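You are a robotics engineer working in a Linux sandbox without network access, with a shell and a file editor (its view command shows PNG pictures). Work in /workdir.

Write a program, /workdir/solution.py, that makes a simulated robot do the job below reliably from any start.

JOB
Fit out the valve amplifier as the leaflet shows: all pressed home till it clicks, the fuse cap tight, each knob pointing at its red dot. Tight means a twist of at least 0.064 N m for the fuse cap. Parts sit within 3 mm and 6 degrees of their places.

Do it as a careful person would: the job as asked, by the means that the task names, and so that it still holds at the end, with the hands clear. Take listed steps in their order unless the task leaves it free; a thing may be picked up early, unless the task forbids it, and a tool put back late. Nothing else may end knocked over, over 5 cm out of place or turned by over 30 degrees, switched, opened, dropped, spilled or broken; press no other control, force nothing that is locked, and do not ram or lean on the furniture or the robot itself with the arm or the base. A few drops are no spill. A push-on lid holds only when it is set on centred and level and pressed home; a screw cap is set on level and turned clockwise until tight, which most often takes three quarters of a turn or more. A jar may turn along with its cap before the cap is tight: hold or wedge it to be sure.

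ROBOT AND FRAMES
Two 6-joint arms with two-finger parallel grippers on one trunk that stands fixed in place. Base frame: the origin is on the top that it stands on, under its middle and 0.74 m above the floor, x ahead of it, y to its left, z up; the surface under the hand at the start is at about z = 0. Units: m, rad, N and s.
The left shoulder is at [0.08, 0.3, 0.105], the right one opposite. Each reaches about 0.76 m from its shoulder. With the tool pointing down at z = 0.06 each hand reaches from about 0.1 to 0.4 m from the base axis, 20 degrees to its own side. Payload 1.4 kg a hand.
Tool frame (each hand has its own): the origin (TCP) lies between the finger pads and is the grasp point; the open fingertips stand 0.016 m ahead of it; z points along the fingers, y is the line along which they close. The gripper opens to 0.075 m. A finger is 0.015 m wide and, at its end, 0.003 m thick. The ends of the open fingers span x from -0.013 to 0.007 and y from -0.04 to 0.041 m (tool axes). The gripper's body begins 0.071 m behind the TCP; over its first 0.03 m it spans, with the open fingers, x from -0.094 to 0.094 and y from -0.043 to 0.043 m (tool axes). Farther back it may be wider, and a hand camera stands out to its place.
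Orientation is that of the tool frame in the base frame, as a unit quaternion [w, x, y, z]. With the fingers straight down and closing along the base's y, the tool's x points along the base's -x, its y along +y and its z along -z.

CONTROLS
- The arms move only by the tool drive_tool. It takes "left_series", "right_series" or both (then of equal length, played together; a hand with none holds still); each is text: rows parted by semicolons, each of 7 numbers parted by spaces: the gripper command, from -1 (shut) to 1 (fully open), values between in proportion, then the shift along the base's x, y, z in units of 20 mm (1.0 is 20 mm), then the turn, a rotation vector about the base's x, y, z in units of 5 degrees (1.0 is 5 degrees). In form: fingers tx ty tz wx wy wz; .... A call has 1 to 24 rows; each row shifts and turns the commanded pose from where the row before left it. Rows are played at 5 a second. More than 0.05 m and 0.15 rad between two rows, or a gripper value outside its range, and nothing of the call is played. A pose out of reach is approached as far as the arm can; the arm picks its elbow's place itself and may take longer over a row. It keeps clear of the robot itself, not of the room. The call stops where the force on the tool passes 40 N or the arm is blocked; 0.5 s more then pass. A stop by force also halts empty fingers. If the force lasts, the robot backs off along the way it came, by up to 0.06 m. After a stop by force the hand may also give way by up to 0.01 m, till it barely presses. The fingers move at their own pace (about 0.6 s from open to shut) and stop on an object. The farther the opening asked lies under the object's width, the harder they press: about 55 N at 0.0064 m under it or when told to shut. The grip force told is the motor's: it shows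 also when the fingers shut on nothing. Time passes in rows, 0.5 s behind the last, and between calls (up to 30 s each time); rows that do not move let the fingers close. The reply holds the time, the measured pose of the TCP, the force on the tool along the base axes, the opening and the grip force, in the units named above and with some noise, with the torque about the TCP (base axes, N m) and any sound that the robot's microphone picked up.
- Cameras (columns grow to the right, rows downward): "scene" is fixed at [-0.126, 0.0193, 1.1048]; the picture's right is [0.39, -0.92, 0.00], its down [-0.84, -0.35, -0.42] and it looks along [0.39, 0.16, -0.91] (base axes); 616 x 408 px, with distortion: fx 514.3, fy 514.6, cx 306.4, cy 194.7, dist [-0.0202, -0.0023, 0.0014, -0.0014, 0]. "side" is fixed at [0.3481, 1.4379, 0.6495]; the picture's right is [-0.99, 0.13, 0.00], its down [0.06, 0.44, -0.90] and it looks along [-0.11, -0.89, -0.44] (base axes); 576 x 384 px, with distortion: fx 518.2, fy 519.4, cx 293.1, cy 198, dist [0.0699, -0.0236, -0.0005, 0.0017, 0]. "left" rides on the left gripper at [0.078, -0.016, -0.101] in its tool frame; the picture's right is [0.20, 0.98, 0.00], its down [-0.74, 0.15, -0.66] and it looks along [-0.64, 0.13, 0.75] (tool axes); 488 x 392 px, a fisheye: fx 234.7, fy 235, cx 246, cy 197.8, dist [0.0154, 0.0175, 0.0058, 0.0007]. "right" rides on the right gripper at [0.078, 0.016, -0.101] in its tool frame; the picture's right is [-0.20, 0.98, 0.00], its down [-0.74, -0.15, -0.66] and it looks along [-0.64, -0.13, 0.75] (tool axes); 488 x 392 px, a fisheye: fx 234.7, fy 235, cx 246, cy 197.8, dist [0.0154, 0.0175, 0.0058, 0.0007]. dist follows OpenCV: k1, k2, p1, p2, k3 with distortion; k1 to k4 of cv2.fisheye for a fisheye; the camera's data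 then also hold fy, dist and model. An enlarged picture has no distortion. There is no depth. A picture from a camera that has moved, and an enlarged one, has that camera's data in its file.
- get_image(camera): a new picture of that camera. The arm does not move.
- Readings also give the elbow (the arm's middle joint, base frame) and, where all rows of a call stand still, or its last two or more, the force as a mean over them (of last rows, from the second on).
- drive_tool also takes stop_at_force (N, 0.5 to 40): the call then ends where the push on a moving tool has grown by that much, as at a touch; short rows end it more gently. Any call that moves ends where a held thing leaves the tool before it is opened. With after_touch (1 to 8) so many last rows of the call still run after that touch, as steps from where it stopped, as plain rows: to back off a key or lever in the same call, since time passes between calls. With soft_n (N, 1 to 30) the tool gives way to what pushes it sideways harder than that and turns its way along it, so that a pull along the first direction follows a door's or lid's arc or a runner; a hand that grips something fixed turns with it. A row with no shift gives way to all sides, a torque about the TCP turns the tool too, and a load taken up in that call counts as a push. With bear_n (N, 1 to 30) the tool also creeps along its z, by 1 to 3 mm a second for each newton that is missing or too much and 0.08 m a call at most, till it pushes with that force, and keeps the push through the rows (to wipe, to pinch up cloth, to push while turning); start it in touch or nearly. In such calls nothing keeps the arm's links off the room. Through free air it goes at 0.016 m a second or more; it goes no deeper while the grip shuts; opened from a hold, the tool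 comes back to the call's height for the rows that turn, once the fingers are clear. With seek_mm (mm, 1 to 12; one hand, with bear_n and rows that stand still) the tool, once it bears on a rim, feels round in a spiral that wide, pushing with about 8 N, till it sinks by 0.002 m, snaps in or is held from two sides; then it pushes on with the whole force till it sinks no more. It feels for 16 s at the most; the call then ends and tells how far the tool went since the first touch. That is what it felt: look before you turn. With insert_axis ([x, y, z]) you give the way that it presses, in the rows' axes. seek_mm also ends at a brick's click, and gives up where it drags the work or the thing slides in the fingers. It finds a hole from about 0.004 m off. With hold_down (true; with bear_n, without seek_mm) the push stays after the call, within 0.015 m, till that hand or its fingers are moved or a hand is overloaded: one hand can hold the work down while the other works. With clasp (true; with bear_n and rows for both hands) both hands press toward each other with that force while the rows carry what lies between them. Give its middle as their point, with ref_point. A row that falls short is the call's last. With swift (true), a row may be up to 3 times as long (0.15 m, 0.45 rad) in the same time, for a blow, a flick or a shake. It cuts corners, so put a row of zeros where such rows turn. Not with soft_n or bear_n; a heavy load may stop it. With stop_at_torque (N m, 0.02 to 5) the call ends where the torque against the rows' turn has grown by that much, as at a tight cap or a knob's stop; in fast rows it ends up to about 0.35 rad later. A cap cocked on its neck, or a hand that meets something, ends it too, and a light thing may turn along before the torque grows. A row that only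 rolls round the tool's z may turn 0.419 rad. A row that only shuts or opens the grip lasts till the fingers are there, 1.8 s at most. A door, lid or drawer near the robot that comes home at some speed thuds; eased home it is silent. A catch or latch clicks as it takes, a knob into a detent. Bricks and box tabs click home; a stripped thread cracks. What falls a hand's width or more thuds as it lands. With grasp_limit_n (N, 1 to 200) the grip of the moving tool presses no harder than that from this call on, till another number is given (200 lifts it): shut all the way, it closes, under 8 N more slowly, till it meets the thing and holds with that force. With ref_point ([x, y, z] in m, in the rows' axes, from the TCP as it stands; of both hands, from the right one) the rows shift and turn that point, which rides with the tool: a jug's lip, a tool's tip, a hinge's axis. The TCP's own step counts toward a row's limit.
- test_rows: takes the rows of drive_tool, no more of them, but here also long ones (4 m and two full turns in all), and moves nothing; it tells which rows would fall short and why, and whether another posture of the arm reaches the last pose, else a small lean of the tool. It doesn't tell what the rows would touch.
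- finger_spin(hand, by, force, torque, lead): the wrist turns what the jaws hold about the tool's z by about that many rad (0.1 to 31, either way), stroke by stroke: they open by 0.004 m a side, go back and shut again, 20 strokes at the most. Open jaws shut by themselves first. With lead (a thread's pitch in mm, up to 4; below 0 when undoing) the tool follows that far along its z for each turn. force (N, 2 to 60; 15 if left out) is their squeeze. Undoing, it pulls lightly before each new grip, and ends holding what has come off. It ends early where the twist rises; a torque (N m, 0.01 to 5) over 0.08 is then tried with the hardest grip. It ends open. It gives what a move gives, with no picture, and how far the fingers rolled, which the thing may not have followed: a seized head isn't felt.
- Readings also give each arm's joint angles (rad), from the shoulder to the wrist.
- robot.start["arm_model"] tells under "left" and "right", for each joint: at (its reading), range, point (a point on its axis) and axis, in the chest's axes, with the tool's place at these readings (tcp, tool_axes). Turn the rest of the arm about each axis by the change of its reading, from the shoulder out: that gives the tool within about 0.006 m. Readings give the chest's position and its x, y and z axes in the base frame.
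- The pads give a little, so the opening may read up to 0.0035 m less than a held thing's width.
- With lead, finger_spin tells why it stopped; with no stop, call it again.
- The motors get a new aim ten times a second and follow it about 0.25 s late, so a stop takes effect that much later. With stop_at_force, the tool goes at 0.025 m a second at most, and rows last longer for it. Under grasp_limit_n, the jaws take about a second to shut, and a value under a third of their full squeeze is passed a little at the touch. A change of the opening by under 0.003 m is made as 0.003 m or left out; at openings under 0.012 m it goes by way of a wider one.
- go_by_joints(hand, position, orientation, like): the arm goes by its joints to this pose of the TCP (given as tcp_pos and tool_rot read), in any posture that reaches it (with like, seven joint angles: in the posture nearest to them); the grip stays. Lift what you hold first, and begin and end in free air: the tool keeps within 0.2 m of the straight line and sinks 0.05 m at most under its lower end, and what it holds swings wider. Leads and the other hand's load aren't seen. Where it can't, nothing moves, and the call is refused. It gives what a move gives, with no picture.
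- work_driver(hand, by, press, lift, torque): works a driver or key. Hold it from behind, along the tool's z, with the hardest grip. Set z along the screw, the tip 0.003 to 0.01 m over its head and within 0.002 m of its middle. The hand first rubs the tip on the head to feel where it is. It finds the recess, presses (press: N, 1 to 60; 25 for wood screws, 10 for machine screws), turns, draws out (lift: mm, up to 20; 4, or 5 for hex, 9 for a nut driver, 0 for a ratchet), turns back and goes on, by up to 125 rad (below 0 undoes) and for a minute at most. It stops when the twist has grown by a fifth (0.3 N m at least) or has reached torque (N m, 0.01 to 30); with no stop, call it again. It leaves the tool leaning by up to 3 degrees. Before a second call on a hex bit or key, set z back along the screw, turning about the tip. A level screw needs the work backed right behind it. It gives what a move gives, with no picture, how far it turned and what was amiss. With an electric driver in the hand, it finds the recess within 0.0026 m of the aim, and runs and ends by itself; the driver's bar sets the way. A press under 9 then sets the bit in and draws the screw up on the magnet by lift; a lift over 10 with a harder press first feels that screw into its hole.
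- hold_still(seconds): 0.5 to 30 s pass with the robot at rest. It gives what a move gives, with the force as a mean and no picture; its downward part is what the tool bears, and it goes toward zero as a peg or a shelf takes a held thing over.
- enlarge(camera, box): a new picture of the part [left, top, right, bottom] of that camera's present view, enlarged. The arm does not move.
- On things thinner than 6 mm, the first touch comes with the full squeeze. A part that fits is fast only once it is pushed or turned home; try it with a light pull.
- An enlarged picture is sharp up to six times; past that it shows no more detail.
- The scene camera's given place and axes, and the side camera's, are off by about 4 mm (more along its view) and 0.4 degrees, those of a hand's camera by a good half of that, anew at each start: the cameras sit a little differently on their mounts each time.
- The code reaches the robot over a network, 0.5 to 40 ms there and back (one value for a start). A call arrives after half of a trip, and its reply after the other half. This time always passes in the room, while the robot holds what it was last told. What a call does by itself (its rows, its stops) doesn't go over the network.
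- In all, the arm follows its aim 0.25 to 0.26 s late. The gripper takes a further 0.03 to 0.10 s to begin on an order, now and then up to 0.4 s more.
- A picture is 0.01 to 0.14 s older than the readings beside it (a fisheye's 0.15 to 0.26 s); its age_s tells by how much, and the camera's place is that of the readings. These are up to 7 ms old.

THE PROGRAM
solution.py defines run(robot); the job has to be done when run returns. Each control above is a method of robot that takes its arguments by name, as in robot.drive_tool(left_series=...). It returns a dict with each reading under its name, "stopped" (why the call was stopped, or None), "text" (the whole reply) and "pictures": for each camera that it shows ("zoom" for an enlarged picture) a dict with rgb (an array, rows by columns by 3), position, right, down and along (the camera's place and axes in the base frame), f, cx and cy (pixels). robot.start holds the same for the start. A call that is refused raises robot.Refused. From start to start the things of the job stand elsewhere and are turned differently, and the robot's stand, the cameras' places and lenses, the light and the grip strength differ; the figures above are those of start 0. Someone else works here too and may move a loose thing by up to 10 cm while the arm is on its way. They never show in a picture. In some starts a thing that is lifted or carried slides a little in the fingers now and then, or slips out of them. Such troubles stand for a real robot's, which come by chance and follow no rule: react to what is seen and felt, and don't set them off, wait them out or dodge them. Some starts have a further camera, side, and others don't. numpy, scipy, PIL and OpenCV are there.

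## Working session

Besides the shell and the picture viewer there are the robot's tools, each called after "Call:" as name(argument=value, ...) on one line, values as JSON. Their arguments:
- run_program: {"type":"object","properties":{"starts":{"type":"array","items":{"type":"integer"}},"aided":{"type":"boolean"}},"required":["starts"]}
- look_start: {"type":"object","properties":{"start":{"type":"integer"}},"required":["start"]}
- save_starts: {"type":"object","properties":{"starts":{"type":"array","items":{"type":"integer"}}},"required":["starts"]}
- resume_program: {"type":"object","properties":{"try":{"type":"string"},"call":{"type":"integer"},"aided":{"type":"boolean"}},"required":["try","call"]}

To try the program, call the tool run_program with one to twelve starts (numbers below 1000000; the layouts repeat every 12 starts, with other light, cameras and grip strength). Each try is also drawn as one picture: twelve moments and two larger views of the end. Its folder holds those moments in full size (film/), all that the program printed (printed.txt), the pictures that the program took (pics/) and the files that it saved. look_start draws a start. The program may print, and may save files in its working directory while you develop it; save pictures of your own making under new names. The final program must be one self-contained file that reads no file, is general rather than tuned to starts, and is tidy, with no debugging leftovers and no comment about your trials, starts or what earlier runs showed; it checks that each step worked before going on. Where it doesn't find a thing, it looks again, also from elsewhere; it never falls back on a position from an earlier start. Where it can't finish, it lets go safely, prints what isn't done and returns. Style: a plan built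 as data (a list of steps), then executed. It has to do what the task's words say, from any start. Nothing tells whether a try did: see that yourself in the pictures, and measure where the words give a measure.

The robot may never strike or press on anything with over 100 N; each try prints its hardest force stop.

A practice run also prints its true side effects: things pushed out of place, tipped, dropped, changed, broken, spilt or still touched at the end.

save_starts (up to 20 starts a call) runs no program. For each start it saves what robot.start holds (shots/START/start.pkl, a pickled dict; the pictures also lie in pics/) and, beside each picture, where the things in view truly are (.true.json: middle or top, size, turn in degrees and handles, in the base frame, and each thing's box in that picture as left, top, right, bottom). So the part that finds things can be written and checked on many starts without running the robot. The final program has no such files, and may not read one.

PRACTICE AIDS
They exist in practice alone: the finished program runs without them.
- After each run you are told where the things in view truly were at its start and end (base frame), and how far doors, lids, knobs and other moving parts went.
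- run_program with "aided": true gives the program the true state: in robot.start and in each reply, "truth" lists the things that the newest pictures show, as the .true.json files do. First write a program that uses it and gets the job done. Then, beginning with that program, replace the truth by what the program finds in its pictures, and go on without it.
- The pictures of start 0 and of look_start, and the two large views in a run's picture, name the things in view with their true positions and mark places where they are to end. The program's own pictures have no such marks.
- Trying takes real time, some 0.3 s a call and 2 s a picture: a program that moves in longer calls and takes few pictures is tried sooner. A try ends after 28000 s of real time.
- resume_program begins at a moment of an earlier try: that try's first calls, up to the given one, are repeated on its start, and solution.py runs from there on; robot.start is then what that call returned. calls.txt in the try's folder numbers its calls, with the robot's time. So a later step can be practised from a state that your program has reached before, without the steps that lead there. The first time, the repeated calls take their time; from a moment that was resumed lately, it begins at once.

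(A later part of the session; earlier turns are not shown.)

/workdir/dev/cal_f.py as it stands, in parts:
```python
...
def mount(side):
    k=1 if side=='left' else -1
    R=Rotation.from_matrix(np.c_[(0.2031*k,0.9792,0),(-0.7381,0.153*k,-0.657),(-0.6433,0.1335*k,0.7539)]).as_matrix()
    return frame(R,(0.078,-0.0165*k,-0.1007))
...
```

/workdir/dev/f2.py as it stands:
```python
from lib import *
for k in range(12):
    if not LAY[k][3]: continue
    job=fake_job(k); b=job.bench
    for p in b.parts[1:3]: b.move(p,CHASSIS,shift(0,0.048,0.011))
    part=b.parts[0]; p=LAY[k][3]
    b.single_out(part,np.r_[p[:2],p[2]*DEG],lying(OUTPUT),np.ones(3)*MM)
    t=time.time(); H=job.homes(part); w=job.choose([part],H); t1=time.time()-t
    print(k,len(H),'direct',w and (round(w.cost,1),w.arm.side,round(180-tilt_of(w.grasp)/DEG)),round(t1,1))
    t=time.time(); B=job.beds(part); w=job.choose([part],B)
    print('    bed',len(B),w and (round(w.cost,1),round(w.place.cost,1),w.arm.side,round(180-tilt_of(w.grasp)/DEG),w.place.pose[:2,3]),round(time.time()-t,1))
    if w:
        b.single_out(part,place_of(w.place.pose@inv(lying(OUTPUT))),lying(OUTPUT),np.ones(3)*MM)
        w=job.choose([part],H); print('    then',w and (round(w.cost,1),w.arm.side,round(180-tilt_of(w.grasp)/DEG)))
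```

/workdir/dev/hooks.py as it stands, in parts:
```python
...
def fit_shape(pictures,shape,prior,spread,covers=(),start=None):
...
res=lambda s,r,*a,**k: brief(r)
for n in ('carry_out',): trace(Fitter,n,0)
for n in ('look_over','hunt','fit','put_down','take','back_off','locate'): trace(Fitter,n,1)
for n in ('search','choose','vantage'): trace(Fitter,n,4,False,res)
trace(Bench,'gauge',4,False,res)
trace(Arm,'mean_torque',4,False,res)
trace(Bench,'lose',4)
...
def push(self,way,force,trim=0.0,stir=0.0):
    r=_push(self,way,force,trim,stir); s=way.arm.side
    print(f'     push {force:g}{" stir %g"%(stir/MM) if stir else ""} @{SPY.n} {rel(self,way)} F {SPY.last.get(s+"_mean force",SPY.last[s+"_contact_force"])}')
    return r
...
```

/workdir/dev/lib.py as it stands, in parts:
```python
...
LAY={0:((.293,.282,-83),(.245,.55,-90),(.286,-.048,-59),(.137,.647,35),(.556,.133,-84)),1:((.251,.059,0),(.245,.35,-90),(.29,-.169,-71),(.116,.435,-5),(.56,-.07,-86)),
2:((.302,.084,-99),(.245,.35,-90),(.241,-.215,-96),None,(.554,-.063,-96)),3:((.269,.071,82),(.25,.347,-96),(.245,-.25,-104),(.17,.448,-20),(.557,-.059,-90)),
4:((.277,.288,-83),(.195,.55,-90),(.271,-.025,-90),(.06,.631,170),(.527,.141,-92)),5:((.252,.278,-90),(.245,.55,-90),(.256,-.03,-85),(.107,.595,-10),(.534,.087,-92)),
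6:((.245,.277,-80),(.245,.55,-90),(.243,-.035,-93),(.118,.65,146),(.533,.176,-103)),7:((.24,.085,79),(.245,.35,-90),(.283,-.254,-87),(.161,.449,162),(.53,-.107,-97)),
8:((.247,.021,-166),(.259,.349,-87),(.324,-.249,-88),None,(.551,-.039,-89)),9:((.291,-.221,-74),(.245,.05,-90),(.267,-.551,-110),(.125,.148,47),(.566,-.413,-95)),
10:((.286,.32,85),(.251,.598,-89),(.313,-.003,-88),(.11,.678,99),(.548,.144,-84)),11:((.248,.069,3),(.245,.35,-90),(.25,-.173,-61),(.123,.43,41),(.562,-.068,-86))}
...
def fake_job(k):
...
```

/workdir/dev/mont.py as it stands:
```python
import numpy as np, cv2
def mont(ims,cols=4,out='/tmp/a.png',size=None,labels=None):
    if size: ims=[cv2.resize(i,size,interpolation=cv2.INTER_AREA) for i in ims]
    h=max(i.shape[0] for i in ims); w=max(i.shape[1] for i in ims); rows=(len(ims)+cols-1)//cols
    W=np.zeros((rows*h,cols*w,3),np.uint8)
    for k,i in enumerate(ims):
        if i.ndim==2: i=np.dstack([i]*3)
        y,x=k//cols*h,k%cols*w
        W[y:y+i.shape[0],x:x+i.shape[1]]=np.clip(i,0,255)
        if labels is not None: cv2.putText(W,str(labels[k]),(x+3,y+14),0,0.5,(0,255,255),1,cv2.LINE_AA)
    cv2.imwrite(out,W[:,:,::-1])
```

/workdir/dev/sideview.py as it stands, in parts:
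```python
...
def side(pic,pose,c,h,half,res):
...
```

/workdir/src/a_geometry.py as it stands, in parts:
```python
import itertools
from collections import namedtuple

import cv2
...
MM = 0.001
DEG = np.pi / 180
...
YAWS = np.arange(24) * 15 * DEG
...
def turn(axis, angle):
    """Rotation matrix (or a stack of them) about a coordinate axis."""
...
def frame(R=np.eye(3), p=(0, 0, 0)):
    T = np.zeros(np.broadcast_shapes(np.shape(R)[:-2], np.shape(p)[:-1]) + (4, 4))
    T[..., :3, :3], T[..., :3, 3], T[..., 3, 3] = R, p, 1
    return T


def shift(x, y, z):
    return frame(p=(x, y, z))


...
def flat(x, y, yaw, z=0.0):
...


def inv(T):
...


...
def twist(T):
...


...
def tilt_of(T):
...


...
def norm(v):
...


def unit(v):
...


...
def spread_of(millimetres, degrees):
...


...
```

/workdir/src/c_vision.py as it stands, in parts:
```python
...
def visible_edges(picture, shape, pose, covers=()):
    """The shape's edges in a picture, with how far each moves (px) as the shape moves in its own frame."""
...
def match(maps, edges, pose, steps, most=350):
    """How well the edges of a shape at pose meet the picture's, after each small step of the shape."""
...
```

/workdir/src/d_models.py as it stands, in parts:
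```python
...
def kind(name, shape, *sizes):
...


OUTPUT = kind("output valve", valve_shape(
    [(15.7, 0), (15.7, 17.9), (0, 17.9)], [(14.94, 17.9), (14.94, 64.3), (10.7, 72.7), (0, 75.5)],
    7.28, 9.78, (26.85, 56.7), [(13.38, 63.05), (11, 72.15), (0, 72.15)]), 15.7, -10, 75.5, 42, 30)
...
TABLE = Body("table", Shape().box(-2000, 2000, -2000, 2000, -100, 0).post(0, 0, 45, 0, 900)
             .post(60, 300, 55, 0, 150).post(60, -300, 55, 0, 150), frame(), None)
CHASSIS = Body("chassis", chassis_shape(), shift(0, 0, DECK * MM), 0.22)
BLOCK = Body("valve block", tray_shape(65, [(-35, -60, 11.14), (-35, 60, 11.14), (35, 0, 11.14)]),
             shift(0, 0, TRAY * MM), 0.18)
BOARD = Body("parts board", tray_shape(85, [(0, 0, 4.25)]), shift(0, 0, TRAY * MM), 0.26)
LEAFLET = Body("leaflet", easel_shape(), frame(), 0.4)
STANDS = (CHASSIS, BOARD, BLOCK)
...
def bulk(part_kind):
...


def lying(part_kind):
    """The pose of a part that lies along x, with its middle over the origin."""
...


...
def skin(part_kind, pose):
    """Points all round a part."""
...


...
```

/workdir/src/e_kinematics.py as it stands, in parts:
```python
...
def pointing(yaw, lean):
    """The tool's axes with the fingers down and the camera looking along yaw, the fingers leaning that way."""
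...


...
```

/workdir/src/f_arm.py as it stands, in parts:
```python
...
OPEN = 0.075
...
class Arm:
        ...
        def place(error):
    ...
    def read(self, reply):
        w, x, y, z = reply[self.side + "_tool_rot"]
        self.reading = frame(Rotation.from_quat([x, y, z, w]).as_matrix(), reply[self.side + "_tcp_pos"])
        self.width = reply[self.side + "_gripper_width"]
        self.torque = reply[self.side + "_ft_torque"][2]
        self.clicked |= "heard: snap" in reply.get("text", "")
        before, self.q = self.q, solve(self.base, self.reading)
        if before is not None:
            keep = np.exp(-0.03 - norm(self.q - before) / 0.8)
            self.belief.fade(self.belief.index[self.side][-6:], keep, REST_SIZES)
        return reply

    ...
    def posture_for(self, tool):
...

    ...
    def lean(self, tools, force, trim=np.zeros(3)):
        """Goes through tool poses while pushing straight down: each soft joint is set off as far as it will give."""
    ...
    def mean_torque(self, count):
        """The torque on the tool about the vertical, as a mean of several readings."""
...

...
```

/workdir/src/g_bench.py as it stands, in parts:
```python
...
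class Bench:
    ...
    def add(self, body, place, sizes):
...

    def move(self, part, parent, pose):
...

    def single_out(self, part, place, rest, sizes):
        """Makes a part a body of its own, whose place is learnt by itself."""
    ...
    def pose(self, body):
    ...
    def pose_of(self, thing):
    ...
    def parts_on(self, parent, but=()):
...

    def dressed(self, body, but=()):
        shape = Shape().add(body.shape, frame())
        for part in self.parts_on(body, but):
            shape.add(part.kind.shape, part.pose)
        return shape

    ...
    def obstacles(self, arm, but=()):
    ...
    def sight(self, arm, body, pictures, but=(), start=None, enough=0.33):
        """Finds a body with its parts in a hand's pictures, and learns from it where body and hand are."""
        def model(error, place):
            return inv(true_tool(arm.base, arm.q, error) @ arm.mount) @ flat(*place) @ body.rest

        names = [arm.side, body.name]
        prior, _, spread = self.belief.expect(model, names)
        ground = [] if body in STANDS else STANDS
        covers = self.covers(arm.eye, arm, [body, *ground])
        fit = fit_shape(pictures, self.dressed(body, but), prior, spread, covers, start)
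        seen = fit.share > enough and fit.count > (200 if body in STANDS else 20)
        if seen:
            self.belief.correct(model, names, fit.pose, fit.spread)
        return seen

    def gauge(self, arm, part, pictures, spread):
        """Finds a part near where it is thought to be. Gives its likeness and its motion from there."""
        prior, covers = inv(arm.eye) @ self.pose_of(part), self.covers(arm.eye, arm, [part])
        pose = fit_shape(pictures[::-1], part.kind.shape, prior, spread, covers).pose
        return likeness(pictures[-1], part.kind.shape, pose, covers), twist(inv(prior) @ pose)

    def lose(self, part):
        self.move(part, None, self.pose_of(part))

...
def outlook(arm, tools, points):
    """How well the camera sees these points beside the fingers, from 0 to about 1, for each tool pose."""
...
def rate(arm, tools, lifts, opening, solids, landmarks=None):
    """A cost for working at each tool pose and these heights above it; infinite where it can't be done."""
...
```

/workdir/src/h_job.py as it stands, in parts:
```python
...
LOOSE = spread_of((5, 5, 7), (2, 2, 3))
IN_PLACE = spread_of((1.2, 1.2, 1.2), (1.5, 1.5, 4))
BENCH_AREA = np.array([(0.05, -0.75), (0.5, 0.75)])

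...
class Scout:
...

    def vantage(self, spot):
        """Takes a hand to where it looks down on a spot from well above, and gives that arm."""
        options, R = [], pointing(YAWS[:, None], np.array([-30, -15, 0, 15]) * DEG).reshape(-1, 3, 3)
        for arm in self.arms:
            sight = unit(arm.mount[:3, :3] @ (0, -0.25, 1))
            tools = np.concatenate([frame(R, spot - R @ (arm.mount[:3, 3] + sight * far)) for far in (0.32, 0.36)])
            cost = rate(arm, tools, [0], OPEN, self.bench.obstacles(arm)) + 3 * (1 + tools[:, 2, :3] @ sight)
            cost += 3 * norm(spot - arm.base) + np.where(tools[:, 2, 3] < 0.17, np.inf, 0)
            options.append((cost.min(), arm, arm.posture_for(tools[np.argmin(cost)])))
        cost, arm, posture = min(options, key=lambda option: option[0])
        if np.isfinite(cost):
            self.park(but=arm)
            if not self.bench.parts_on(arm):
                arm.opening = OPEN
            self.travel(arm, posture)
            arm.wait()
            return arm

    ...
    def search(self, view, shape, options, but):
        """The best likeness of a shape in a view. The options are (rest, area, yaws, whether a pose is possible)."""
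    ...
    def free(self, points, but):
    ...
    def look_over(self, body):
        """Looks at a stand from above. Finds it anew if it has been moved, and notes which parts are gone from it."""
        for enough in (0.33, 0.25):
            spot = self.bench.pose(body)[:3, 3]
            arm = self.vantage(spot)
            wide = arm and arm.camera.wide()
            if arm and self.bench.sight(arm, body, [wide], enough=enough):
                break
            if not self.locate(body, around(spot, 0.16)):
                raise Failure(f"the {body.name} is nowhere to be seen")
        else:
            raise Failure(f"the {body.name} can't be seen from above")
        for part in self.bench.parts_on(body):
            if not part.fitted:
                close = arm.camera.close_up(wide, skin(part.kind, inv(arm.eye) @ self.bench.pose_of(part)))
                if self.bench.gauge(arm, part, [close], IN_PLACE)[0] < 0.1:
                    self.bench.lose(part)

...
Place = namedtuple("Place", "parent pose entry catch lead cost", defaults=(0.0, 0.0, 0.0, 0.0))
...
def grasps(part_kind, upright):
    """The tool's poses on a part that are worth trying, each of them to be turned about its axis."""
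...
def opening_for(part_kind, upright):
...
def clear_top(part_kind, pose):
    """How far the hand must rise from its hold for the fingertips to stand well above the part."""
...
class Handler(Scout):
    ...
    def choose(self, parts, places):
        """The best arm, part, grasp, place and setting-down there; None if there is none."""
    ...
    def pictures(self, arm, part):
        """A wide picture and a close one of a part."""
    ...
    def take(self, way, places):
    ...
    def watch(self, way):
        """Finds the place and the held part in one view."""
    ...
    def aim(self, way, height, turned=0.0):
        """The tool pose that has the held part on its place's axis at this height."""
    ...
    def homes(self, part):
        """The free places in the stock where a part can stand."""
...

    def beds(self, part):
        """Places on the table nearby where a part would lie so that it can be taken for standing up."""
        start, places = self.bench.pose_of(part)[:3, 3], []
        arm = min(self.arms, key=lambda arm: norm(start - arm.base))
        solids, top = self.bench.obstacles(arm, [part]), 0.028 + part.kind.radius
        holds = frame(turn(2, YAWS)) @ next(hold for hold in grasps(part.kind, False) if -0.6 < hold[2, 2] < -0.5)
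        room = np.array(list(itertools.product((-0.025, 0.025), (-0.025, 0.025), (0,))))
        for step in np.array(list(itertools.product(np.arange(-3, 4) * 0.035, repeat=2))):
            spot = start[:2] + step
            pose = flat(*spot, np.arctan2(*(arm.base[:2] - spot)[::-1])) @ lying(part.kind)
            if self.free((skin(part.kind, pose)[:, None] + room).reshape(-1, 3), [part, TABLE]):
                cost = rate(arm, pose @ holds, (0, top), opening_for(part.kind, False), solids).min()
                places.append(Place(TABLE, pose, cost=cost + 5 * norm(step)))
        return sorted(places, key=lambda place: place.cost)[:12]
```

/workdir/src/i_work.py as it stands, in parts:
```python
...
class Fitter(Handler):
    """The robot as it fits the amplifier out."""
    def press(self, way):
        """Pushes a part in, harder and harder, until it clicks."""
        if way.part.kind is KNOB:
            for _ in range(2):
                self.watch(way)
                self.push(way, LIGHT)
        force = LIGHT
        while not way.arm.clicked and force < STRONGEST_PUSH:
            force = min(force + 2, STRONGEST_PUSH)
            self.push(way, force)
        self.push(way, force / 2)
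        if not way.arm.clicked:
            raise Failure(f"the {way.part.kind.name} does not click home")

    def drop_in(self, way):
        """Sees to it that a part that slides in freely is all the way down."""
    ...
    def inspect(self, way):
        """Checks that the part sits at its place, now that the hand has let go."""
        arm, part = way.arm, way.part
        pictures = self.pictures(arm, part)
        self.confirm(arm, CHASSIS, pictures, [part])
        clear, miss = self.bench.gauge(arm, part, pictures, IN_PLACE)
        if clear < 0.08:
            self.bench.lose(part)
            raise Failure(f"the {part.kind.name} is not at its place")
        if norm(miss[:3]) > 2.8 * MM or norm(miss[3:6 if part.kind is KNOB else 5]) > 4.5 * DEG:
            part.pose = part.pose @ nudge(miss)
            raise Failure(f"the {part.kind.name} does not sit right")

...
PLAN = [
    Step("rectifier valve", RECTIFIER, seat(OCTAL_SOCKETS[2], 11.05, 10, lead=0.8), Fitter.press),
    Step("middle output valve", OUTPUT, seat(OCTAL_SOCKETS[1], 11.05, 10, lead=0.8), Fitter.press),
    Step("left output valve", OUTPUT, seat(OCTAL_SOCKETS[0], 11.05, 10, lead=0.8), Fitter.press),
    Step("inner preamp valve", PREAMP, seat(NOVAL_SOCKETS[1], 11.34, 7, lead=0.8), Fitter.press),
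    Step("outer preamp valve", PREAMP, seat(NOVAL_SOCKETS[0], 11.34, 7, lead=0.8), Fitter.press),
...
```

View /workdir/runs/021_start9/film.png

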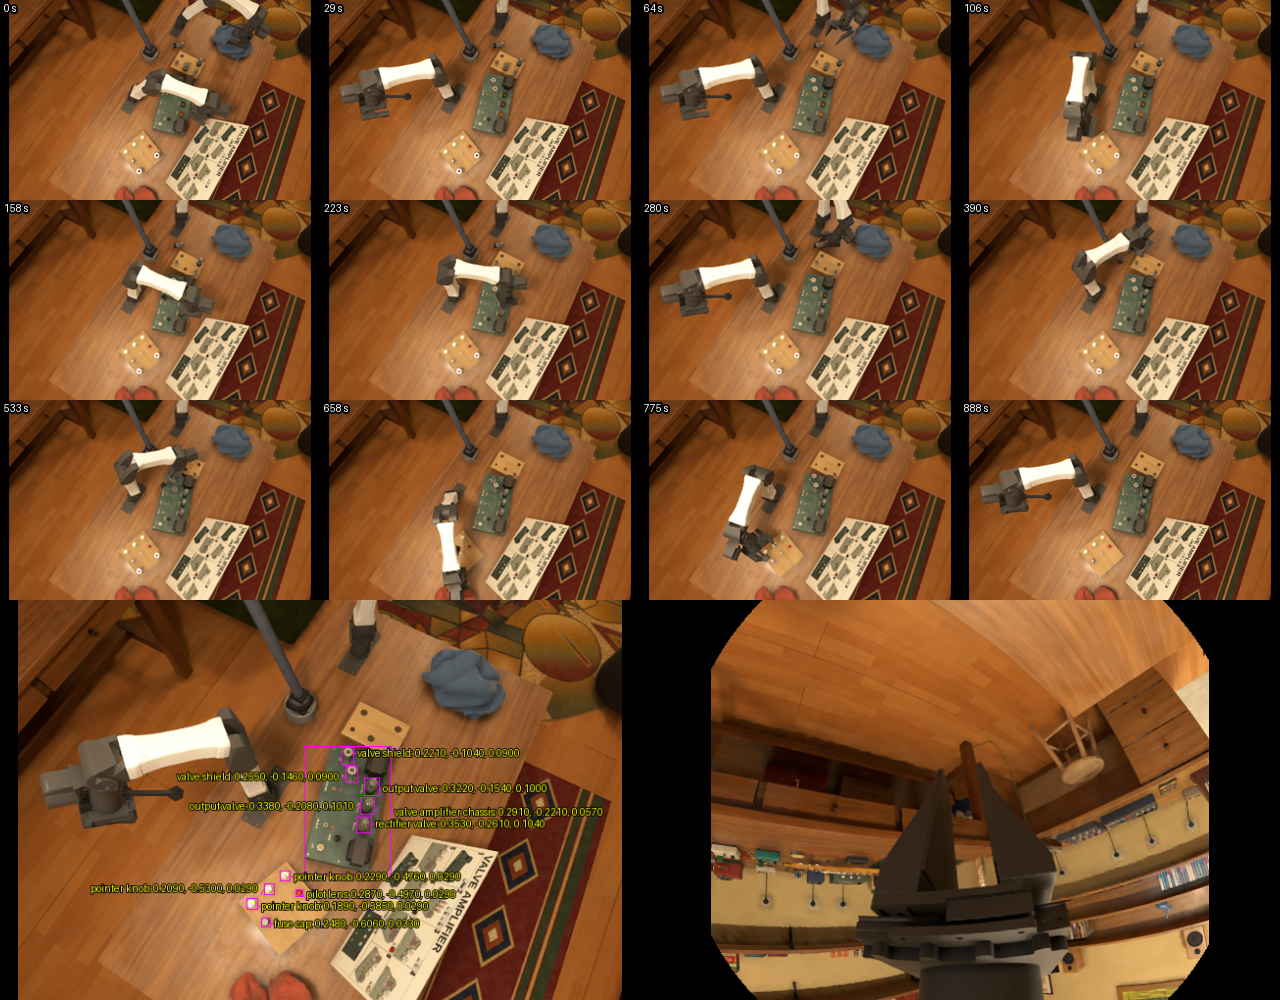

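```bash
cd /workdir && cat > dev/v.py <<'E'
"""compact view of a printed.txt:  v.py dir [from_call to_call]"""
import sys,re,os
d=sys.argv[1]; L=open(os.path.join(d,'printed.txt')).read().split('\n')
if len(sys.argv)>2:
    a,b=int(sys.argv[2]),int(sys.argv[3]); n=0
    for l in L:
        m=re.search(r'[@!](\d+)',l)
        if m: n=int(m.group(1))
        if a<=n<=b and not l.startswith('....'): print(re.sub(r'\s+',' ',re.sub(r'\(\[(left|right).*?\]\)','',l))[:170])
    sys.exit()
out=[]; cur=''; mins={}
def flush():
    global cur,mins
    if cur: print(cur,' '.join(f'{k}{v:.2f}' for k,v in mins.items()))
    cur=''; mins={}
f=0; st=0
for l in L:
    s=l.strip()
    if not s or s.startswith('....') or s.startswith('[ '): continue
    m=re.match(r'fit#\d+ (\w+) (.*?) ?@\d+ share ([\d.]+) n (\d+)',s)
    if m:
        if m[1] in('sight','watch'):
            k={'chassis':'C','valve block':'B','parts board':'P'}.get(m[2],'w' if m[1]=='watch' else 's'); mins[k]=min(mins.get(k,1),float(m[3]))
        continue
    if s.startswith('carry_out'): flush(); cur=re.sub(r'carry_out\((.*?)\) (@\d+).*',r'\1\2:',s); continue
    if s.startswith('take('): m=re.match(r'take\(\[(\w)\w+ .* cost ([\d.]+) lean (\d+) on (\w+)',s); cur+=f' take({m[1]} c{m[2]} l{m[3]}{"" if m[4]=="chassis" else " "+m[4]})'; continue
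    if s.startswith('push'):
        f=s.split()[1]
        if 'stir' in s: cur+='~'
        continue
    if 'heard: snap' in s and 'stopped' not in s: cur+=f' snap>{f}'; continue
    if s.startswith('inspect'): cur+=' '+re.sub(r'\s+',' ',s.split('->')[1]); continue
    if s.startswith('gauge'):
        last=s.split('-> ')[1]
        if ' fit' in cur: cur+=' g'+re.sub(r'\s+',' ',last)
        else: cur+=' '+last.split()[0]
        continue
    if s.startswith('mean_torque'): cur+=' %.0f'%(1000*float(s.split('-> ')[1])); continue
    if s.startswith(('watch','choose','vantage','regrip')) and not s.endswith('->'): continue
    if s.startswith('search'): cur+=' ('+' '.join(s.split()[3:5])+')'; continue
    m=re.match(r'(fit|put_down|look_over|hunt|locate|lose|back_off)\((.*?)[,)]',s)
    if m: cur+=' '+m[1]+('' if m[1] in('fit','put_down','back_off') else ':'+m[2].split()[-1]); continue
    flush(); print('   >>',s[:200]); cur='   ...'
flush()
E
python dev/v.py runs/021_start9
```

```text
 locate:chassis (0.44 scene) locate:board (0.40 scene) locate:block (0.22 scene) locate:leaflet (0.57 scene) 
rectifier valve@28: look_over:board 0.40 0.49 0.18 0.49 0.00 lose:lens 0.33 0.31 0.31 look_over:block 0.02 lose:valve 0.32 0.27 0.11 0.23 hunt:valve (0.24 left) hunt:lens (0.24 right) (0.23 right) (0.37 right) take(r c0.7 l10) fit snap>20 g0.28 [-0. -0.1 0.8] [ 0.2 -0.4 0. ]  TRUE [-0.5 0.6] z -1 tilt 0 yaw -60 P0.56 B0.43 s0.39 C0.52 w0.52
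middle output valve@137: take(r c2.3 l30) fit~ snap>18 g0.31 [-0.4 0.1 1.4] [-1.2 0.6 -0. ]  TRUE [0.5 0.8] z -1 tilt 2 yaw -105 B0.40 s0.46 C0.43 w0.41
left output valve@205: take(l c4.1 l65 valve) put_down take(r c1.3 l20) fit snap>16 g0.27 [ 0.2 -0.5 1.4] [ 0.6 -0.4 -0. ]  TRUE [0.1 0.3] z 0 tilt 0 yaw -111 B0.44 s0.52 w0.43 C0.42
inner preamp valve@332: take(r c2.3 l30) fit~ B0.52 s0.42 C0.49 w0.39
   >> !391 drive_tool ['heard: snap', 'stopped in row 3 (right hand): the force on the tool passed its limit at 40 N (the readings are from after the stop); the commanded pose is now the measured one']
   ... 
   >> inner preamp valve: the right arm was stopped: stopped in row 3 (right hand): the force on the tool passed its limit at 40 N (the readings are from after the stop); the commanded pose is now the measu
   ... back_off 
   >> !394 drive_tool ['heard: pop']
   ... fit~ snap>14 g0.19 [-0.1 -0. 0.8] [-1.9 -0.4 -0. ]  TRUE [0.3 1. ] z -0 tilt 2 yaw -59 C0.47 w0.40
outer preamp valve@435: take(r c2.1 l10) fit snap>16 g0.14 [-0.1 -0. 0. ] [-0. 0.2 0. ]  TRUE [ 0.2 -0. ] z -0 tilt 0 yaw 61 B0.67 s0.43 C0.43 w0.34
inner shield@500: take(r c3.3 l30) fit~ snap>18 g0.38 [ 0.3 -0.8 0.2] [-0.2 -0.1 -0. ]  TRUE [-0. 0.1] z -1 tilt 0 yaw 45 P0.57 s0.54 C0.36 w0.63
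outer shield@583: take(r c1.9 l10) fit~~ snap>18 g0.44 [-0.5 0.2 -0.1] [0.2 0.5 0. ]  TRUE [ 0.2 -0. ] z -1 tilt 0 yaw 105 P0.62 s0.57 C0.35 w0.59
fuse@676: take(r c4.4 l10) lose:fuse P0.62 s0.30
   >> fuse: the fuse is not where it was
   ... back_off look_over:board 0.46 0.30 0.31 0.29 hunt:fuse (0.29 right) take(r c3.5 l10) lose:fuse P0.58 s0.25
   >> fuse: the fuse is not where it was
   ... back_off look_over:board 0.47 0.30 0.30 0.29 hunt:fuse (0.27 right) take(r c3.5 l10) lose:fuse P0.60 s0.23
   >> fuse: the fuse is not where it was
   ... back_off look_over:board 0.48 0.31 0.30 0.28 hunt:fuse (0.27 right) take(r c3.5 l10) lose:fuse P0.59 s0.22
   >> fuse: the fuse is not where it was
   ... back_off 
   >> !757 drive_tool ['right hand out of reach, approached as far as the arm can: row 12 (row 12: joint 4 at its end (1 is at the shoulder); short by 0.006 m and 0.0 rad)']
   ... look_over:board 0.46 0.31 0.29 0.29 hunt:fuse (0.27 right) take(r c3.5 l10) lose:fuse P0.59 s0.32
   >> fuse: the fuse is not where it was
   ... back_off 
   >> !776 drive_tool ['right hand out of reach, approached as far as the arm can: row 3 (row 3: joint 4 at its end (1 is at the shoulder); short by 0.005 m and 0.0 rad)']
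   ... look_over:board 0.46 0.30 0.30 0.29 hunt:fuse (0.28 right) take(r c3.5 l10) lose:fuse P0.60 s0.25
   >> fuse: the fuse is not where it was
   ... back_off look_over:board 0.48 0.30 0.29 0.29 hunt:fuse (0.28 right) take(r c3.5 l10) lose:fuse P0.60 s0.31
   >> fuse: the fuse is not where it was
   ... back_off look_over:board 0.46 0.30 0.29 0.30 hunt:fuse (0.29 right) take(r c3.5 l10) lose:fuse P0.60 s0.26
   >> fuse: the fuse is not where it was
   ... 
   >> Not done: fuse, fuse cap, pilot lens, left knob, middle knob, right knob
   ... 
   >> END calls 837 t 887.6 cpu 118
   ... 
```

```bash
cd /workdir/dev && cat > f3.py <<'E'
from lib import *
for k in (0,10,11):
    job=fake_job(k); b=job.bench
    for p in b.parts[1:3]: b.move(p,CHASSIS,shift(0,0.048,0.011))
    part=b.parts[0]; p=LAY[k][3]
    b.single_out(part,np.r_[p[:2],p[2]*DEG],lying(OUTPUT),np.ones(3)*MM)
    arm=job.arms[0]; pose=b.pose_of(part); G=grasps(OUTPUT,False); holds=frame(turn(2,YAWS))[:,None]@G; S=b.obstacles(arm,[part]); top=clear_top(OUTPUT,pose)
    tk=rate(arm,pose@holds.reshape(-1,4,4),(0,top/2,top),0.0454,S).reshape(holds.shape[:2])
    LL=np.r_[-120:-40:5,45:125:5]
    print(k,[(int(YAWS[i]/DEG+.5),int(LL[j%32]),j//32,round(float(tk[i,j]),1),round(float(arm.posture_for(pose@holds[i,j])[5]),1)) for i,j in zip(*np.nonzero(tk<6))][:40])
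    print([ (pl.pose[:2,3].round(2),round(pl.cost,1)) for pl in job.beds(part)])
E
python f3.py
```

```text
0 [(0, 75, np.int64(0), 5.0, 0.6), (0, 80, np.int64(0), 3.2, 0.6), (0, 85, np.int64(0), 2.7, 0.6), (0, 90, np.int64(0), 2.6, 0.6), (0, 95, np.int64(0), 2.8, 0.7), (0, 100, np.int64(0), 3.0, 0.7), (0, 105, np.int64(0), 3.2, 0.7), (0, 110, np.int64(0), 3.3, 0.7), (0, 115, np.int64(0), 3.4, 0.7), (0, 120, np.int64(0), 3.4, 0.7), (0, 75, np.int64(1), 5.2, 0.6), (0, 80, np.int64(1), 4.4, 0.6), (0, 85, np.int64(1), 4.3, 0.7), (0, 90, np.int64(1), 3.9, 0.7), (0, 95, np.int64(1), 4.0, 0.7), (0, 100, np.int64(1), 4.0, 0.7), (0, 105, np.int64(1), 3.9, 0.7), (0, 110, np.int64(1), 3.8, 0.8), (0, 115, np.int64(1), 3.9, 0.8), (0, 120, np.int64(1), 4.0, 0.8)]
[(array([0.12, 0.66]), np.float64(2.7)), (array([0.08, 0.66]), np.float64(2.9)), (array([0.11, 0.7 ]), np.float64(2.9)), (array([0.08, 0.63]), np.float64(3.0)), (array([0.08, 0.7 ]), np.float64(3.0)), (array([0.04, 0.66]), np.float64(3.1)), (array([0.11, 0.73]), np.float64(3.1)), (array([0.08, 0.59]), np.float64(3.1)), (array([0.04, 0.63]), np.float64(3.1)), (array([0.04, 0.7 ]), np.float64(3.1)), (array([0.08, 0.73]), np.float64(3.1)), (array([0.15, 0.73]), np.float64(3.1))]
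10 [(0, 85, np.int64(0), 3.6, -0.2), (0, 90, np.int64(0), 2.4, -0.2), (0, 95, np.int64(0), 2.6, -0.3), (0, 100, np.int64(0), 2.6, -0.3), (0, 105, np.int64(0), 2.7, -0.3), (0, 110, np.int64(0), 2.8, -0.3), (0, 115, np.int64(0), 2.8, -0.3), (0, 120, np.int64(0), 2.9, -0.3), (0, 80, np.int64(1), 4.8, -0.2), (0, 85, np.int64(1), 2.7, -0.3), (0, 90, np.int64(1), 2.4, -0.3), (0, 95, np.int64(1), 2.5, -0.3), (0, 100, np.int64(1), 2.6, -0.3), (0, 105, np.int64(1), 2.8, -0.3), (0, 110, np.int64(1), 3.1, -0.3), (0, 115, np.int64(1), 3.1, -0.3), (0, 120, np.int64(1), 2.9, -0.3)]
[(array([0.08, 0.68]), np.float64(2.9)), (array([0.12, 0.71]), np.float64(2.9)), (array([0.08, 0.64]), np.float64(3.0)), (array([0.08, 0.71]), np.float64(3.0)), (array([0.04, 0.68]), np.float64(3.1)), (array([0.12, 0.75]), np.float64(3.1)), (array([0.08, 0.61]), np.float64(3.1)), (array([0.04, 0.64]), np.float64(3.1)), (array([0.04, 0.71]), np.float64(3.1)), (array([0.08, 0.75]), np.float64(3.1)), (array([0.04, 0.61]), np.float64(3.2)), (array([0.04, 0.75]), np.float64(3.2))]
11 [(0, 60, np.int64(0), 5.5, 0.2), (0, 65, np.int64(0), 5.3, 0.2), (0, 70, np.int64(0), 5.1, 0.2), (0, 75, np.int64(0), 4.9, 0.2), (0, 80, np.int64(0), 4.8, 0.2), (0, 85, np.int64(0), 5.3, 0.3), (0, 60, np.int64(1), 5.8, 0.2), (0, 65, np.int64(1), 5.6, 0.2), (0, 70, np.int64(1), 5.4, 0.2), (0, 75, np.int64(1), 5.9, 0.3)]
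[(array([0.18, 0.54]), np.float64(3.4)), (array([0.22, 0.54]), np.float64(3.5)), (array([0.14, 0.54]), np.float64(4.4)), (array([-0.02,  0.54]), np.float64(5.1)), (array([-0.04,  0.31]), np.float64(inf)), (array([-0.04,  0.35]), np.float64(inf)), (array([-0.03,  0.4 ]), np.float64(inf)), (array([-0.02,  0.44]), np.float64(inf)), (array([-0.02,  0.47]), np.float64(inf)), (array([-0.02,  0.51]), np.float64(inf)), (array([-0.  ,  0.31]), np.float64(inf)), (array([0.01, 0.36]), np.float64(inf))]
```

```bash
cd /workdir/dev && cat > f4.py <<'E'
from lib import *
LL=np.r_[-120:-40:5,45:125:5]
for k,spot in ((0,(0.12,0.68)),(1,(0.12,0.58)),(9,(0.11,0.1))):
    job=fake_job(k); b=job.bench
    for p in b.parts[1:3]: b.move(p,CHASSIS,shift(0,0.048,0.011))
    part=b.parts[0]; arm=job.arms[0]; ideal=np.arctan2(*(arm.base[:2]-spot)[::-1]); out=[]
    for d in range(-180,180,20):
        b.single_out(part,np.r_[spot,ideal+d*DEG],lying(OUTPUT),np.ones(3)*MM)
        w=job.choose([part],job.homes(part))
        if w:
            g=w.grasp; q=w.arm.posture_for(b.pose_of(part)@g); q2=w.arm.posture_for(b.pose_of(w.place)@w.setting)
            out.append(f'{d}: c{w.cost:.1f} {w.arm.side[0]} L{180-tilt_of(g)/DEG:.0f} cam{"top" if g[2,0]>0 else "low"} h{g[2,3]/MM:.0f} q6 {q[5]:.1f}>{q2[5]:.1f}')
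    print(k,' | '.join(out))
E
python f4.py
```

```text
0 -100: c4.4 l L65 camlow h50 q6 -1.1>1.1 | -80: c4.2 l L65 camlow h50 q6 -1.4>1.1 | -60: c4.3 l L65 camlow h50 q6 -1.8>1.1 | -40: c4.8 l L60 camtop h50 q6 0.8>-1.3 | -20: c4.7 l L60 camtop h50 q6 0.4>-1.3 | 0: c4.7 l L60 camtop h50 q6 0.0>-1.3 | 20: c6.6 l L50 camtop h27 q6 -0.3>-1.1 | 40: c6.6 l L50 camtop h27 q6 -0.7>-1.1 | 60: c4.8 l L60 camtop h50 q6 -1.1>-1.3 | 80: c5.0 l L60 camtop h50 q6 -1.6>-1.3 | 100: c4.4 l L65 camlow h50 q6 1.1>1.1
1 -160: c7.8 l L70 camlow h49 q6 -0.2>1.9 | -140: c6.6 l L70 camlow h49 q6 -0.5>1.9 | -120: c4.8 l L65 camlow h50 q6 -0.7>1.8 | -100: c4.7 l L65 camlow h50 q6 -1.0>1.8 | -80: c4.7 l L65 camlow h50 q6 -1.3>1.8 | -60: c4.8 l L65 camlow h50 q6 -1.6>1.8 | -40: c5.6 l L45 camtop h28 q6 0.8>-1.1 | -20: c5.5 l L45 camtop h28 q6 0.4>-1.1 | 0: c5.5 l L45 camtop h28 q6 0.0>-1.1 | 20: c5.6 l L45 camtop h28 q6 -0.3>-1.1 | 40: c5.6 l L45 camtop h28 q6 -0.7>-1.1 | 60: c4.8 l L65 camlow h50 q6 1.6>1.8 | 80: c4.7 l L65 camlow h50 q6 1.3>1.8 | 100: c4.7 l L65 camlow h50 q6 1.0>1.8 | 120: c4.8 l L65 camlow h50 q6 0.7>1.8 | 140: c6.6 l L70 camlow h49 q6 0.5>1.9 | 160: c7.8 l L70 camlow h49 q6 0.2>1.9
9 -180: c7.3 r L50 camtop h51 q6 -0.4>-1.5 | -160: c10.8 r L55 camtop h50 q6 -0.8>-1.5 | -140: c9.8 r L50 camtop h51 q6 -1.2>-1.5 | -120: c7.6 r L50 camtop h51 q6 -1.7>-1.5 | -100: c7.5 l L65 camtop h50 q6 2.0>-1.3 | -80: c5.9 l L60 camtop h50 q6 1.7>-1.4 | -60: c6.0 l L45 camtop h28 q6 1.4>-1.2 | -40: c5.9 l L45 camtop h28 q6 0.9>-1.2 | -20: c6.8 l L50 camtop h27 q6 0.4>-1.1 | 0: c8.4 l L50 camtop h27 q6 -0.0>-1.1 | 20: c6.9 l L45 camtop h28 q6 -0.4>-1.2 | 40: c4.2 l L65 camlow h50 q6 1.8>-0.6 | 60: c4.1 l L65 camlow h50 q6 1.4>-0.6 | 80: c6.0 l L65 camtop h50 q6 -1.6>-1.3
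```

```bash
cd /workdir/dev && cat > f5.py <<'E'
from lib import *
job=fake_job(2)
def opts(spot,leans,fars,zmin):
    R=pointing(YAWS[:,None],np.array(leans)*DEG).reshape(-1,3,3); best=(np.inf,)
    for arm in job.arms:
        sight = unit(arm.mount[:3, :3] @ (0, -0.25, 1))
        tools = np.concatenate([frame(R, spot - R @ (arm.mount[:3, 3] + sight * far)) for far in fars])
        cost = rate(arm, tools, [0], OPEN, job.bench.obstacles(arm)) + 3 * (1 + tools[:, 2, :3] @ sight)
        cost += 3 * norm(spot - arm.base) + np.where(tools[:, 2, 3] < zmin, np.inf, 0)
        i=np.argmin(cost); best=min(best,(cost[i],np.degrees(np.arccos(-tools[i,2,:3]@sight)),leans[i%len(leans)],tools[i,2,3]))
    return best
for args in (([-30,-15,0,15],(0.32,0.36),0.17),([-30,-15,0,15,30,45],(0.28,0.32,0.36),0.17)):
  for x in (0.05,0.12,0.19,0.26,0.34,0.42):
    print(x,' '.join('%4.1f/%2.0f/%3d'%b[:3] if np.isfinite(b[0]) else '    ---    ' for b in (opts(np.array([x,y,0.0]),*args) for y in np.arange(0,0.8,0.07))))
E
python f5.py
```

```text
0.05  2.5/42/ 15  1.6/ 6/-30  2.3/ 6/-30     ---         ---         ---         ---         ---      1.4/ 6/-30  1.4/ 6/-30  1.6/ 6/-30  2.1/ 6/-30
0.12  1.4/ 6/-30  1.5/ 6/-30  1.9/ 6/-30  3.3/ 6/-30     ---         ---         ---         ---      1.3/ 6/-30  1.4/ 6/-30  1.6/ 6/-30  2.3/42/ 15
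0.19  1.3/ 6/-30  1.3/ 6/-30  2.2/42/ 15  3.4/42/ 15     ---         ---         ---      1.9/ 6/-30  1.3/ 6/-30  1.4/ 6/-30  1.7/ 6/-30  2.4/42/ 15
0.26  1.6/ 6/-30  1.3/ 6/-30  1.3/ 6/-30  2.3/ 6/-30     ---      3.0/ 6/-30  1.5/ 6/-30  1.2/ 6/-30  1.4/ 6/-30  1.6/ 6/-30  1.7/ 6/-30  2.8/42/ 15
0.34  1.7/ 6/-30  1.5/ 6/-30  1.5/ 6/-30  1.3/ 6/-30  1.3/ 6/-30  1.3/ 6/-30  1.3/ 6/-30  1.4/ 6/-30  1.6/ 6/-30  1.7/ 6/-30  2.4/42/ 15     ---    
0.42  2.0/ 6/-30  1.8/ 6/-30  1.6/ 6/-30  1.5/ 6/-30  1.5/ 6/-30  1.5/ 6/-30  1.5/ 6/-30  1.7/ 6/-30  1.9/ 6/-30  2.4/42/ 15  4.0/42/ 15     ---    
0.05  2.5/42/ 15  1.6/ 6/-30  2.3/ 6/-30     ---         ---         ---         ---         ---      1.4/ 6/-30  1.4/ 6/-30  1.6/ 6/-30  2.1/ 6/-30
0.12  1.4/ 6/-30  1.5/ 6/-30  1.9/ 6/-30  3.3/ 6/-30     ---         ---         ---         ---      1.3/ 6/-30  1.4/ 6/-30  1.6/ 6/-30  2.3/42/ 15
0.19  1.3/ 6/-30  1.3/ 6/-30  2.2/42/ 15  3.4/42/ 15     ---         ---         ---      1.9/ 6/-30  1.3/ 6/-30  1.4/ 6/-30  1.7/ 6/-30  2.4/42/ 15
0.26  1.6/ 6/-30  1.3/ 6/-30  1.3/ 6/-30  2.3/ 6/-30     ---      3.0/ 6/-30  1.5/ 6/-30  1.2/ 6/-30  1.4/ 6/-30  1.6/ 6/-30  1.7/ 6/-30  2.8/42/ 15
0.34  1.7/ 6/-30  1.5/ 6/-30  1.5/ 6/-30  1.3/ 6/-30  1.3/ 6/-30  1.3/ 6/-30  1.3/ 6/-30  1.4/ 6/-30  1.6/ 6/-30  1.7/ 6/-30  2.4/42/ 15     ---    
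0.42  2.0/ 6/-30  1.8/ 6/-30  1.6/ 6/-30  1.5/ 6/-30  1.5/ 6/-30  1.5/ 6/-30  1.5/ 6/-30  1.7/ 6/-30  1.9/ 6/-30  2.4/42/ 15  4.0/42/ 15     ---    
```

```bash
cd /workdir/dev && cat > f5.py <<'E'
from lib import *
job=fake_job(2)
def opts(spot):
    R=pointing(YAWS[:,None],np.array([-45,-30,-15,0,15,30])*DEG).reshape(-1,3,3); best=(np.inf,)
    ring=spot+[(0.08*np.cos(a),0.08*np.sin(a),0) for a in YAWS]
    for arm in job.arms:
      for far,across,down in itertools.product((0.27,0.34),(-0.4,0,0.4),(-0.5,-0.25)):
        sight = unit(arm.mount[:3, :3] @ (across,down, 1))
        tools = frame(R, spot - R @ (arm.mount[:3, 3] + sight * far))
        tools=tools[(tools[:,2,3]>0.14)&(tools[:,2,:3]@sight<-0.7)]
        if not len(tools): continue
        cost = rate(arm, tools, [0], OPEN, job.bench.obstacles(arm),ring) + 3 * (1 + tools[:, 2, :3] @ sight)
        cost += 3 * norm(spot - arm.base) + abs(across) - 5*(far-0.34)-2*(down+0.25)
        i=np.argmin(cost); best=min(best,(cost[i],np.degrees(np.arccos(-tools[i,2,:3]@sight)),outlook(arm,tools[i:i+1],ring)[0]*100,tools[i,2,3]))
    return best
t=time.time()
for x in (0.05,0.12,0.19,0.26,0.34,0.42):
    print(x,' '.join('%4.1f/%2.0f/%3d'%b[:3] if np.isfinite(b[0]) else '    ---    ' for b in (opts(np.array([x,y,0.0])) for y in np.arange(0,0.8,0.07))))
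print((time.time()-t)/72)
E
python f5.py
```

```text
0.05  1.8/19/ 79  1.6/ 6/ 79  2.1/29/ 93  2.8/31/100  2.8/21/ 93  3.7/31/100  2.4/33/ 97  1.8/13/ 79  1.7/ 6/ 79  1.7/ 6/ 79  2.0/19/ 79  2.3/19/ 79
0.12  1.7/19/ 79  1.7/ 6/ 79  2.0/29/ 93  2.4/19/ 79  3.1/21/ 93  3.0/24/ 95  2.3/33/ 97  1.7/ 6/ 79  1.7/ 6/ 79  1.8/ 6/ 79  2.0/ 6/ 79  2.2/19/ 79
0.19  1.8/19/ 79  1.8/ 6/ 79  1.6/ 6/ 79  2.2/29/ 93  2.3/33/ 97  2.3/33/ 97  2.0/29/ 93  1.6/ 6/ 79  1.7/19/ 79  1.8/ 6/ 79  2.1/19/ 79  2.5/21/ 93
0.26  1.8/ 6/ 79  1.7/19/ 79  1.7/ 6/ 79  1.6/ 6/ 79  1.7/ 6/ 79  1.6/ 6/ 79  1.6/ 6/ 79  1.8/ 6/ 79  1.8/19/ 79  2.0/19/ 79  2.1/19/ 79  2.4/19/ 79
0.34  2.1/19/ 79  1.8/ 6/ 79  1.7/19/ 79  1.7/ 6/ 79  1.7/19/ 79  1.7/19/ 79  1.7/19/ 79  1.8/ 6/ 79  2.0/19/ 79  2.1/19/ 79  2.3/19/ 79  2.7/21/ 93
0.42  2.2/19/ 79  2.1/19/ 79  1.9/19/ 79  1.9/19/ 79  1.9/19/ 79  1.8/ 6/ 79  1.9/19/ 79  2.0/19/ 79  2.1/19/ 79  2.5/16/100  2.6/19/ 79  3.0/34/ 95
0.07490022314919366
```

```bash
cd /workdir && cat > dev/ed.py <<'E'
def sub(path,old,new,count=1):
    path='/workdir/src/'+path
    s=open(path).read(); assert s.count(old)>=1,(path,old); open(path,'w').write(s.replace(old,new,count))
def between(path,a,b,new):
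    path='/workdir/src/'+path
    s=open(path).read(); i=s.index(a); j=s.index(b,i+1) if b else len(s); open(path,'w').write(s[:i]+new+s[j:])
E
cd dev && python - <<'E'
from ed import *
between('h_job.py','    def vantage(','        cost, arm, posture = min(','''    def vantage(self, spot):
        """Takes a hand to where it looks down on a spot from well above, and gives that arm."""
        options, R = [(np.inf, None, None)], pointing(YAWS[:, None], np.arange(-45, 31, 15) * DEG).reshape(-1, 3, 3)
        ring = spot + 0.08 * turn(2, YAWS)[:, 0]
        for arm, far, across, down in itertools.product(self.arms, (0.27, 0.34), (-0.4, 0, 0.4), (-0.5, -0.25)):
            sight = unit(arm.mount[:3, :3] @ (across, down, 1))
            tools = frame(R, spot - R @ (arm.mount[:3, 3] + sight * far))
            steep = -tools[:, 2, :3] @ sight
            cost = rate(arm, tools, [0], OPEN, self.bench.obstacles(arm), ring) + 3 * norm(spot - arm.base)
            cost += np.where((tools[:, 2, 3] > 0.14) & (steep > 0.7), abs(across) - 5 * far - 2 * down - 3 * steep, np.inf)
            options.append((cost.min(), arm, arm.posture_for(tools[np.argmin(cost)])))
''')
sub('h_job.py','''                if self.bench.gauge(arm, part, [close], IN_PLACE)[0] < 0.1:''','''                if not self.bench.gauge(arm, part, [close])[0]:''')
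sub('h_job.py','''IN_PLACE = spread_of((1.2, 1.2, 1.2), (1.5, 1.5, 4))
''','')
between('g_bench.py','    def gauge(','    def lose(','''    def gauge(self, arm, part, pictures):
        """Whether a part may be at the place where it is thought to be, and by what motion it is off."""
        prior, covers = inv(arm.eye) @ self.pose_of(part), self.covers(arm.eye, arm, [part])
        fit = fit_shape(pictures[::-1], part.kind.shape, prior, spread_of((1.2, 1.2, 1.2), (1.5, 1.5, 4)), covers)
        hidden = visible_edges(pictures[-1], part.kind.shape, fit.pose, covers).share < 0.4
        return hidden or fit.share > 0.27, twist(inv(prior) @ fit.pose)

''')
sub('g_bench.py','''            shape.add(part.kind.shape, part.pose)
        return shape''','''            shape.add(bulk(part.kind) if part.fitted or part in but else part.kind.shape, part.pose)
        return shape''')
sub('g_bench.py','''        for part in self.parts_on(body, but):
            shape.add(bulk(part.kind) if''','''        for part in self.parts_on(body):
            shape.add(bulk(part.kind) if''')
sub('g_bench.py','''    def dressed(self, body, but=()):
''','''    def dressed(self, body, but=()):
        """A body with its loose parts; the fitted ones and those left out only hide what is behind them."""
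''')
sub('g_bench.py','''        ground = [] if body in STANDS else STANDS
        covers = self.covers(arm.eye, arm, [body, *ground])
        fit = fit_shape(pictures, self.dressed(body, but), prior, spread, covers, start)
''','''        fit = fit_shape(pictures, self.dressed(body, but), prior, spread, self.covers(arm.eye, arm, [body]), start)
''')
sub('g_bench.py','fit.count > (200 if body in STANDS else 20)','fit.count > (100 if body in STANDS else 20)')
sub('i_work.py','''        clear, miss = self.bench.gauge(arm, part, pictures, IN_PLACE)
        if clear < 0.08:''','''        there, miss = self.bench.gauge(arm, part, pictures)
        if not there:''')
sub('f_arm.py','''        self.clicked |= "heard: snap" in reply.get("text", "")
''','''        for sound in re.findall(r"snap|pop", " ".join(re.findall(r"heard:.*", reply.get("text", "")))):
            self.clicked = sound == "snap"
''')
sub('a_geometry.py','import itertools\n','import itertools\nimport re\n')
sub('i_work.py','''            self.push(way, force)
        self.push(way, force / 2)
''','''            try:
                self.push(way, force)
            except Failure:
                break
        self.push(way, force / 2)
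''')
between('h_job.py','    def beds(',None,'''    def beds(self, part):
        """Places on the table nearby where a part would lie so that it can be taken for standing up."""
        start, places = self.bench.pose_of(part)[:3, 3], []
        arm = min(self.arms, key=lambda arm: norm(start - arm.base))
        solids, top = self.bench.obstacles(arm, [part]), 0.028 + part.kind.radius
        slanted = [hold for hold in grasps(part.kind, False) if -0.55 < hold[2, 2] < -0.4]
        holds = (frame(turn(2, YAWS[::12]))[:, None] @ slanted).reshape(-1, 4, 4)
        room = np.array(list(itertools.product((-0.025, 0.025), (-0.025, 0.025), (0,))))
        for turned in np.arange(-80, 81, 20) * DEG:
            found = []
            for step in np.array(list(itertools.product(np.arange(-3, 4) * 0.035, repeat=2))):
                spot = start[:2] + step
                pose = flat(*spot, np.arctan2(*(arm.base[:2] - spot)[::-1]) + turned) @ lying(part.kind)
                if self.free((skin(part.kind, pose)[:, None] + room).reshape(-1, 3), [part, TABLE]):
                    cost = rate(arm, pose @ holds, (0, top), opening_for(part.kind, False), solids).min()
                    found.append(Place(TABLE, pose, cost=cost + 5 * norm(step)))
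            places += sorted(found, key=lambda place: place.cost)[:3]
        return places


''')
E
python f2.py
cat > x8.py <<'E'
# fuse click test and knob twist test
def drop_in(self,way):
    for f in range(4,28,3): self.push(way,f)
    self.push(way,12)
PLAN[7]=PLAN[7]._replace(finish=drop_in)
def press_twist(self,way):
    Fitter.press(self,way); self.push(way,0); arm=way.arm
    for a in (3,6,10,0,-5,0):
        arm.lean([self.aim(way,0,a*DEG)],0); print('twist',a,arm.mean_torque(3)); self.watch(way)
PLAN[12]=PLAN[12]._replace(finish=press_twist)
PLAN[:]=PLAN[7:]
E
cd .. && sed -i 's/^    if isinstance(a,tuple) and len(a)==2 and np.ndim(a\[0\])==0 and np.size(a\[1\])==6: return f.{a\[0\]:.2f}/    if isinstance(a,tuple) and len(a)==2 and np.ndim(a[0])==0 and np.size(a[1])==6: return f'"'"'{int(a[0])}/' dev/hooks.py && grep -n "len(a)==2" dev/hooks.py && python - <<'E'
s=open('/workdir/dev/v.py').read()
s=s.replace("        if m[1] in('sight','watch'):","        gs=m[3]\n        if m[1] in('sight','watch'):").replace("last=s.split('-> ')[1]","last=gs+s.split('-> ')[1][1:]")
open('/workdir/dev/v.py','w').write(s)
E
./mk.sh dev/x8.py
```

```text
0 3 direct None 0.3
    bed 27 (np.float64(8.7), np.float64(3.1), 'left', 90, array([0.0432, 0.6354])) 2.0
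    then (np.float64(4.9), 'left', 70)
1 3 direct None 0.6
    bed 27 (np.float64(8.4), np.float64(2.9), 'left', 90, array([0.1141, 0.4493])) 2.8
    then (np.float64(4.7), 'left', 65)
3 3 direct None 0.4
    bed 27 (np.float64(9.5), np.float64(2.9), 'left', 90, array([0.1405, 0.5269])) 2.2
    then (np.float64(6.8), 'left', 50)
4 3 direct (np.float64(4.2), 'left', 65) 0.6
    bed 27 (np.float64(8.4), np.float64(2.9), 'left', 90, array([0.057 , 0.6581])) 2.3
    then (np.float64(4.7), 'left', 60)
5 3 direct (np.float64(5.2), 'left', 60) 0.6
    bed 27 (np.float64(8.2), np.float64(2.7), 'left', 90, array([0.0764, 0.6334])) 2.7
    then (np.float64(4.7), 'left', 60)
6 3 direct (np.float64(5.4), 'left', 70) 0.5
    bed 27 (np.float64(8.5), np.float64(2.9), 'left', 90, array([0.115 , 0.6641])) 2.1
    then (np.float64(4.7), 'left', 60)
7 3 direct (np.float64(5.1), 'left', 65) 0.7
    bed 27 (np.float64(9.0), np.float64(3.1), 'left', 90, array([0.2213, 0.4589])) 2.2
    then (np.float64(4.7), 'left', 65)
9 3 direct (np.float64(4.0), 'left', 65) 0.8
    bed 27 (np.float64(8.7), np.float64(3.0), 'left', 90, array([0.0898, 0.0999])) 2.9
    then (np.float64(4.8), 'left', 60)
10 3 direct None 0.2
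    bed 27 (np.float64(8.5), np.float64(3.1), 'left', 90, array([0.1127, 0.6495])) 1.7
    then (np.float64(4.2), 'left', 65)
11 3 direct (np.float64(6.9), 'left', 65) 0.4
    bed 27 (np.float64(11.3), np.float64(3.1), 'left', 80, array([0.0353, 0.4605])) 2.0
    then (np.float64(6.1), 'left', 70)
42:    if isinstance(a,tuple) and len(a)==2 and np.ndim(a[0])==0 and np.size(a[1])==6: return f'{int(a[0])} {(a[1][:3]/MM).round(1)} {(a[1][3:]/DEG).round(1)}'
```

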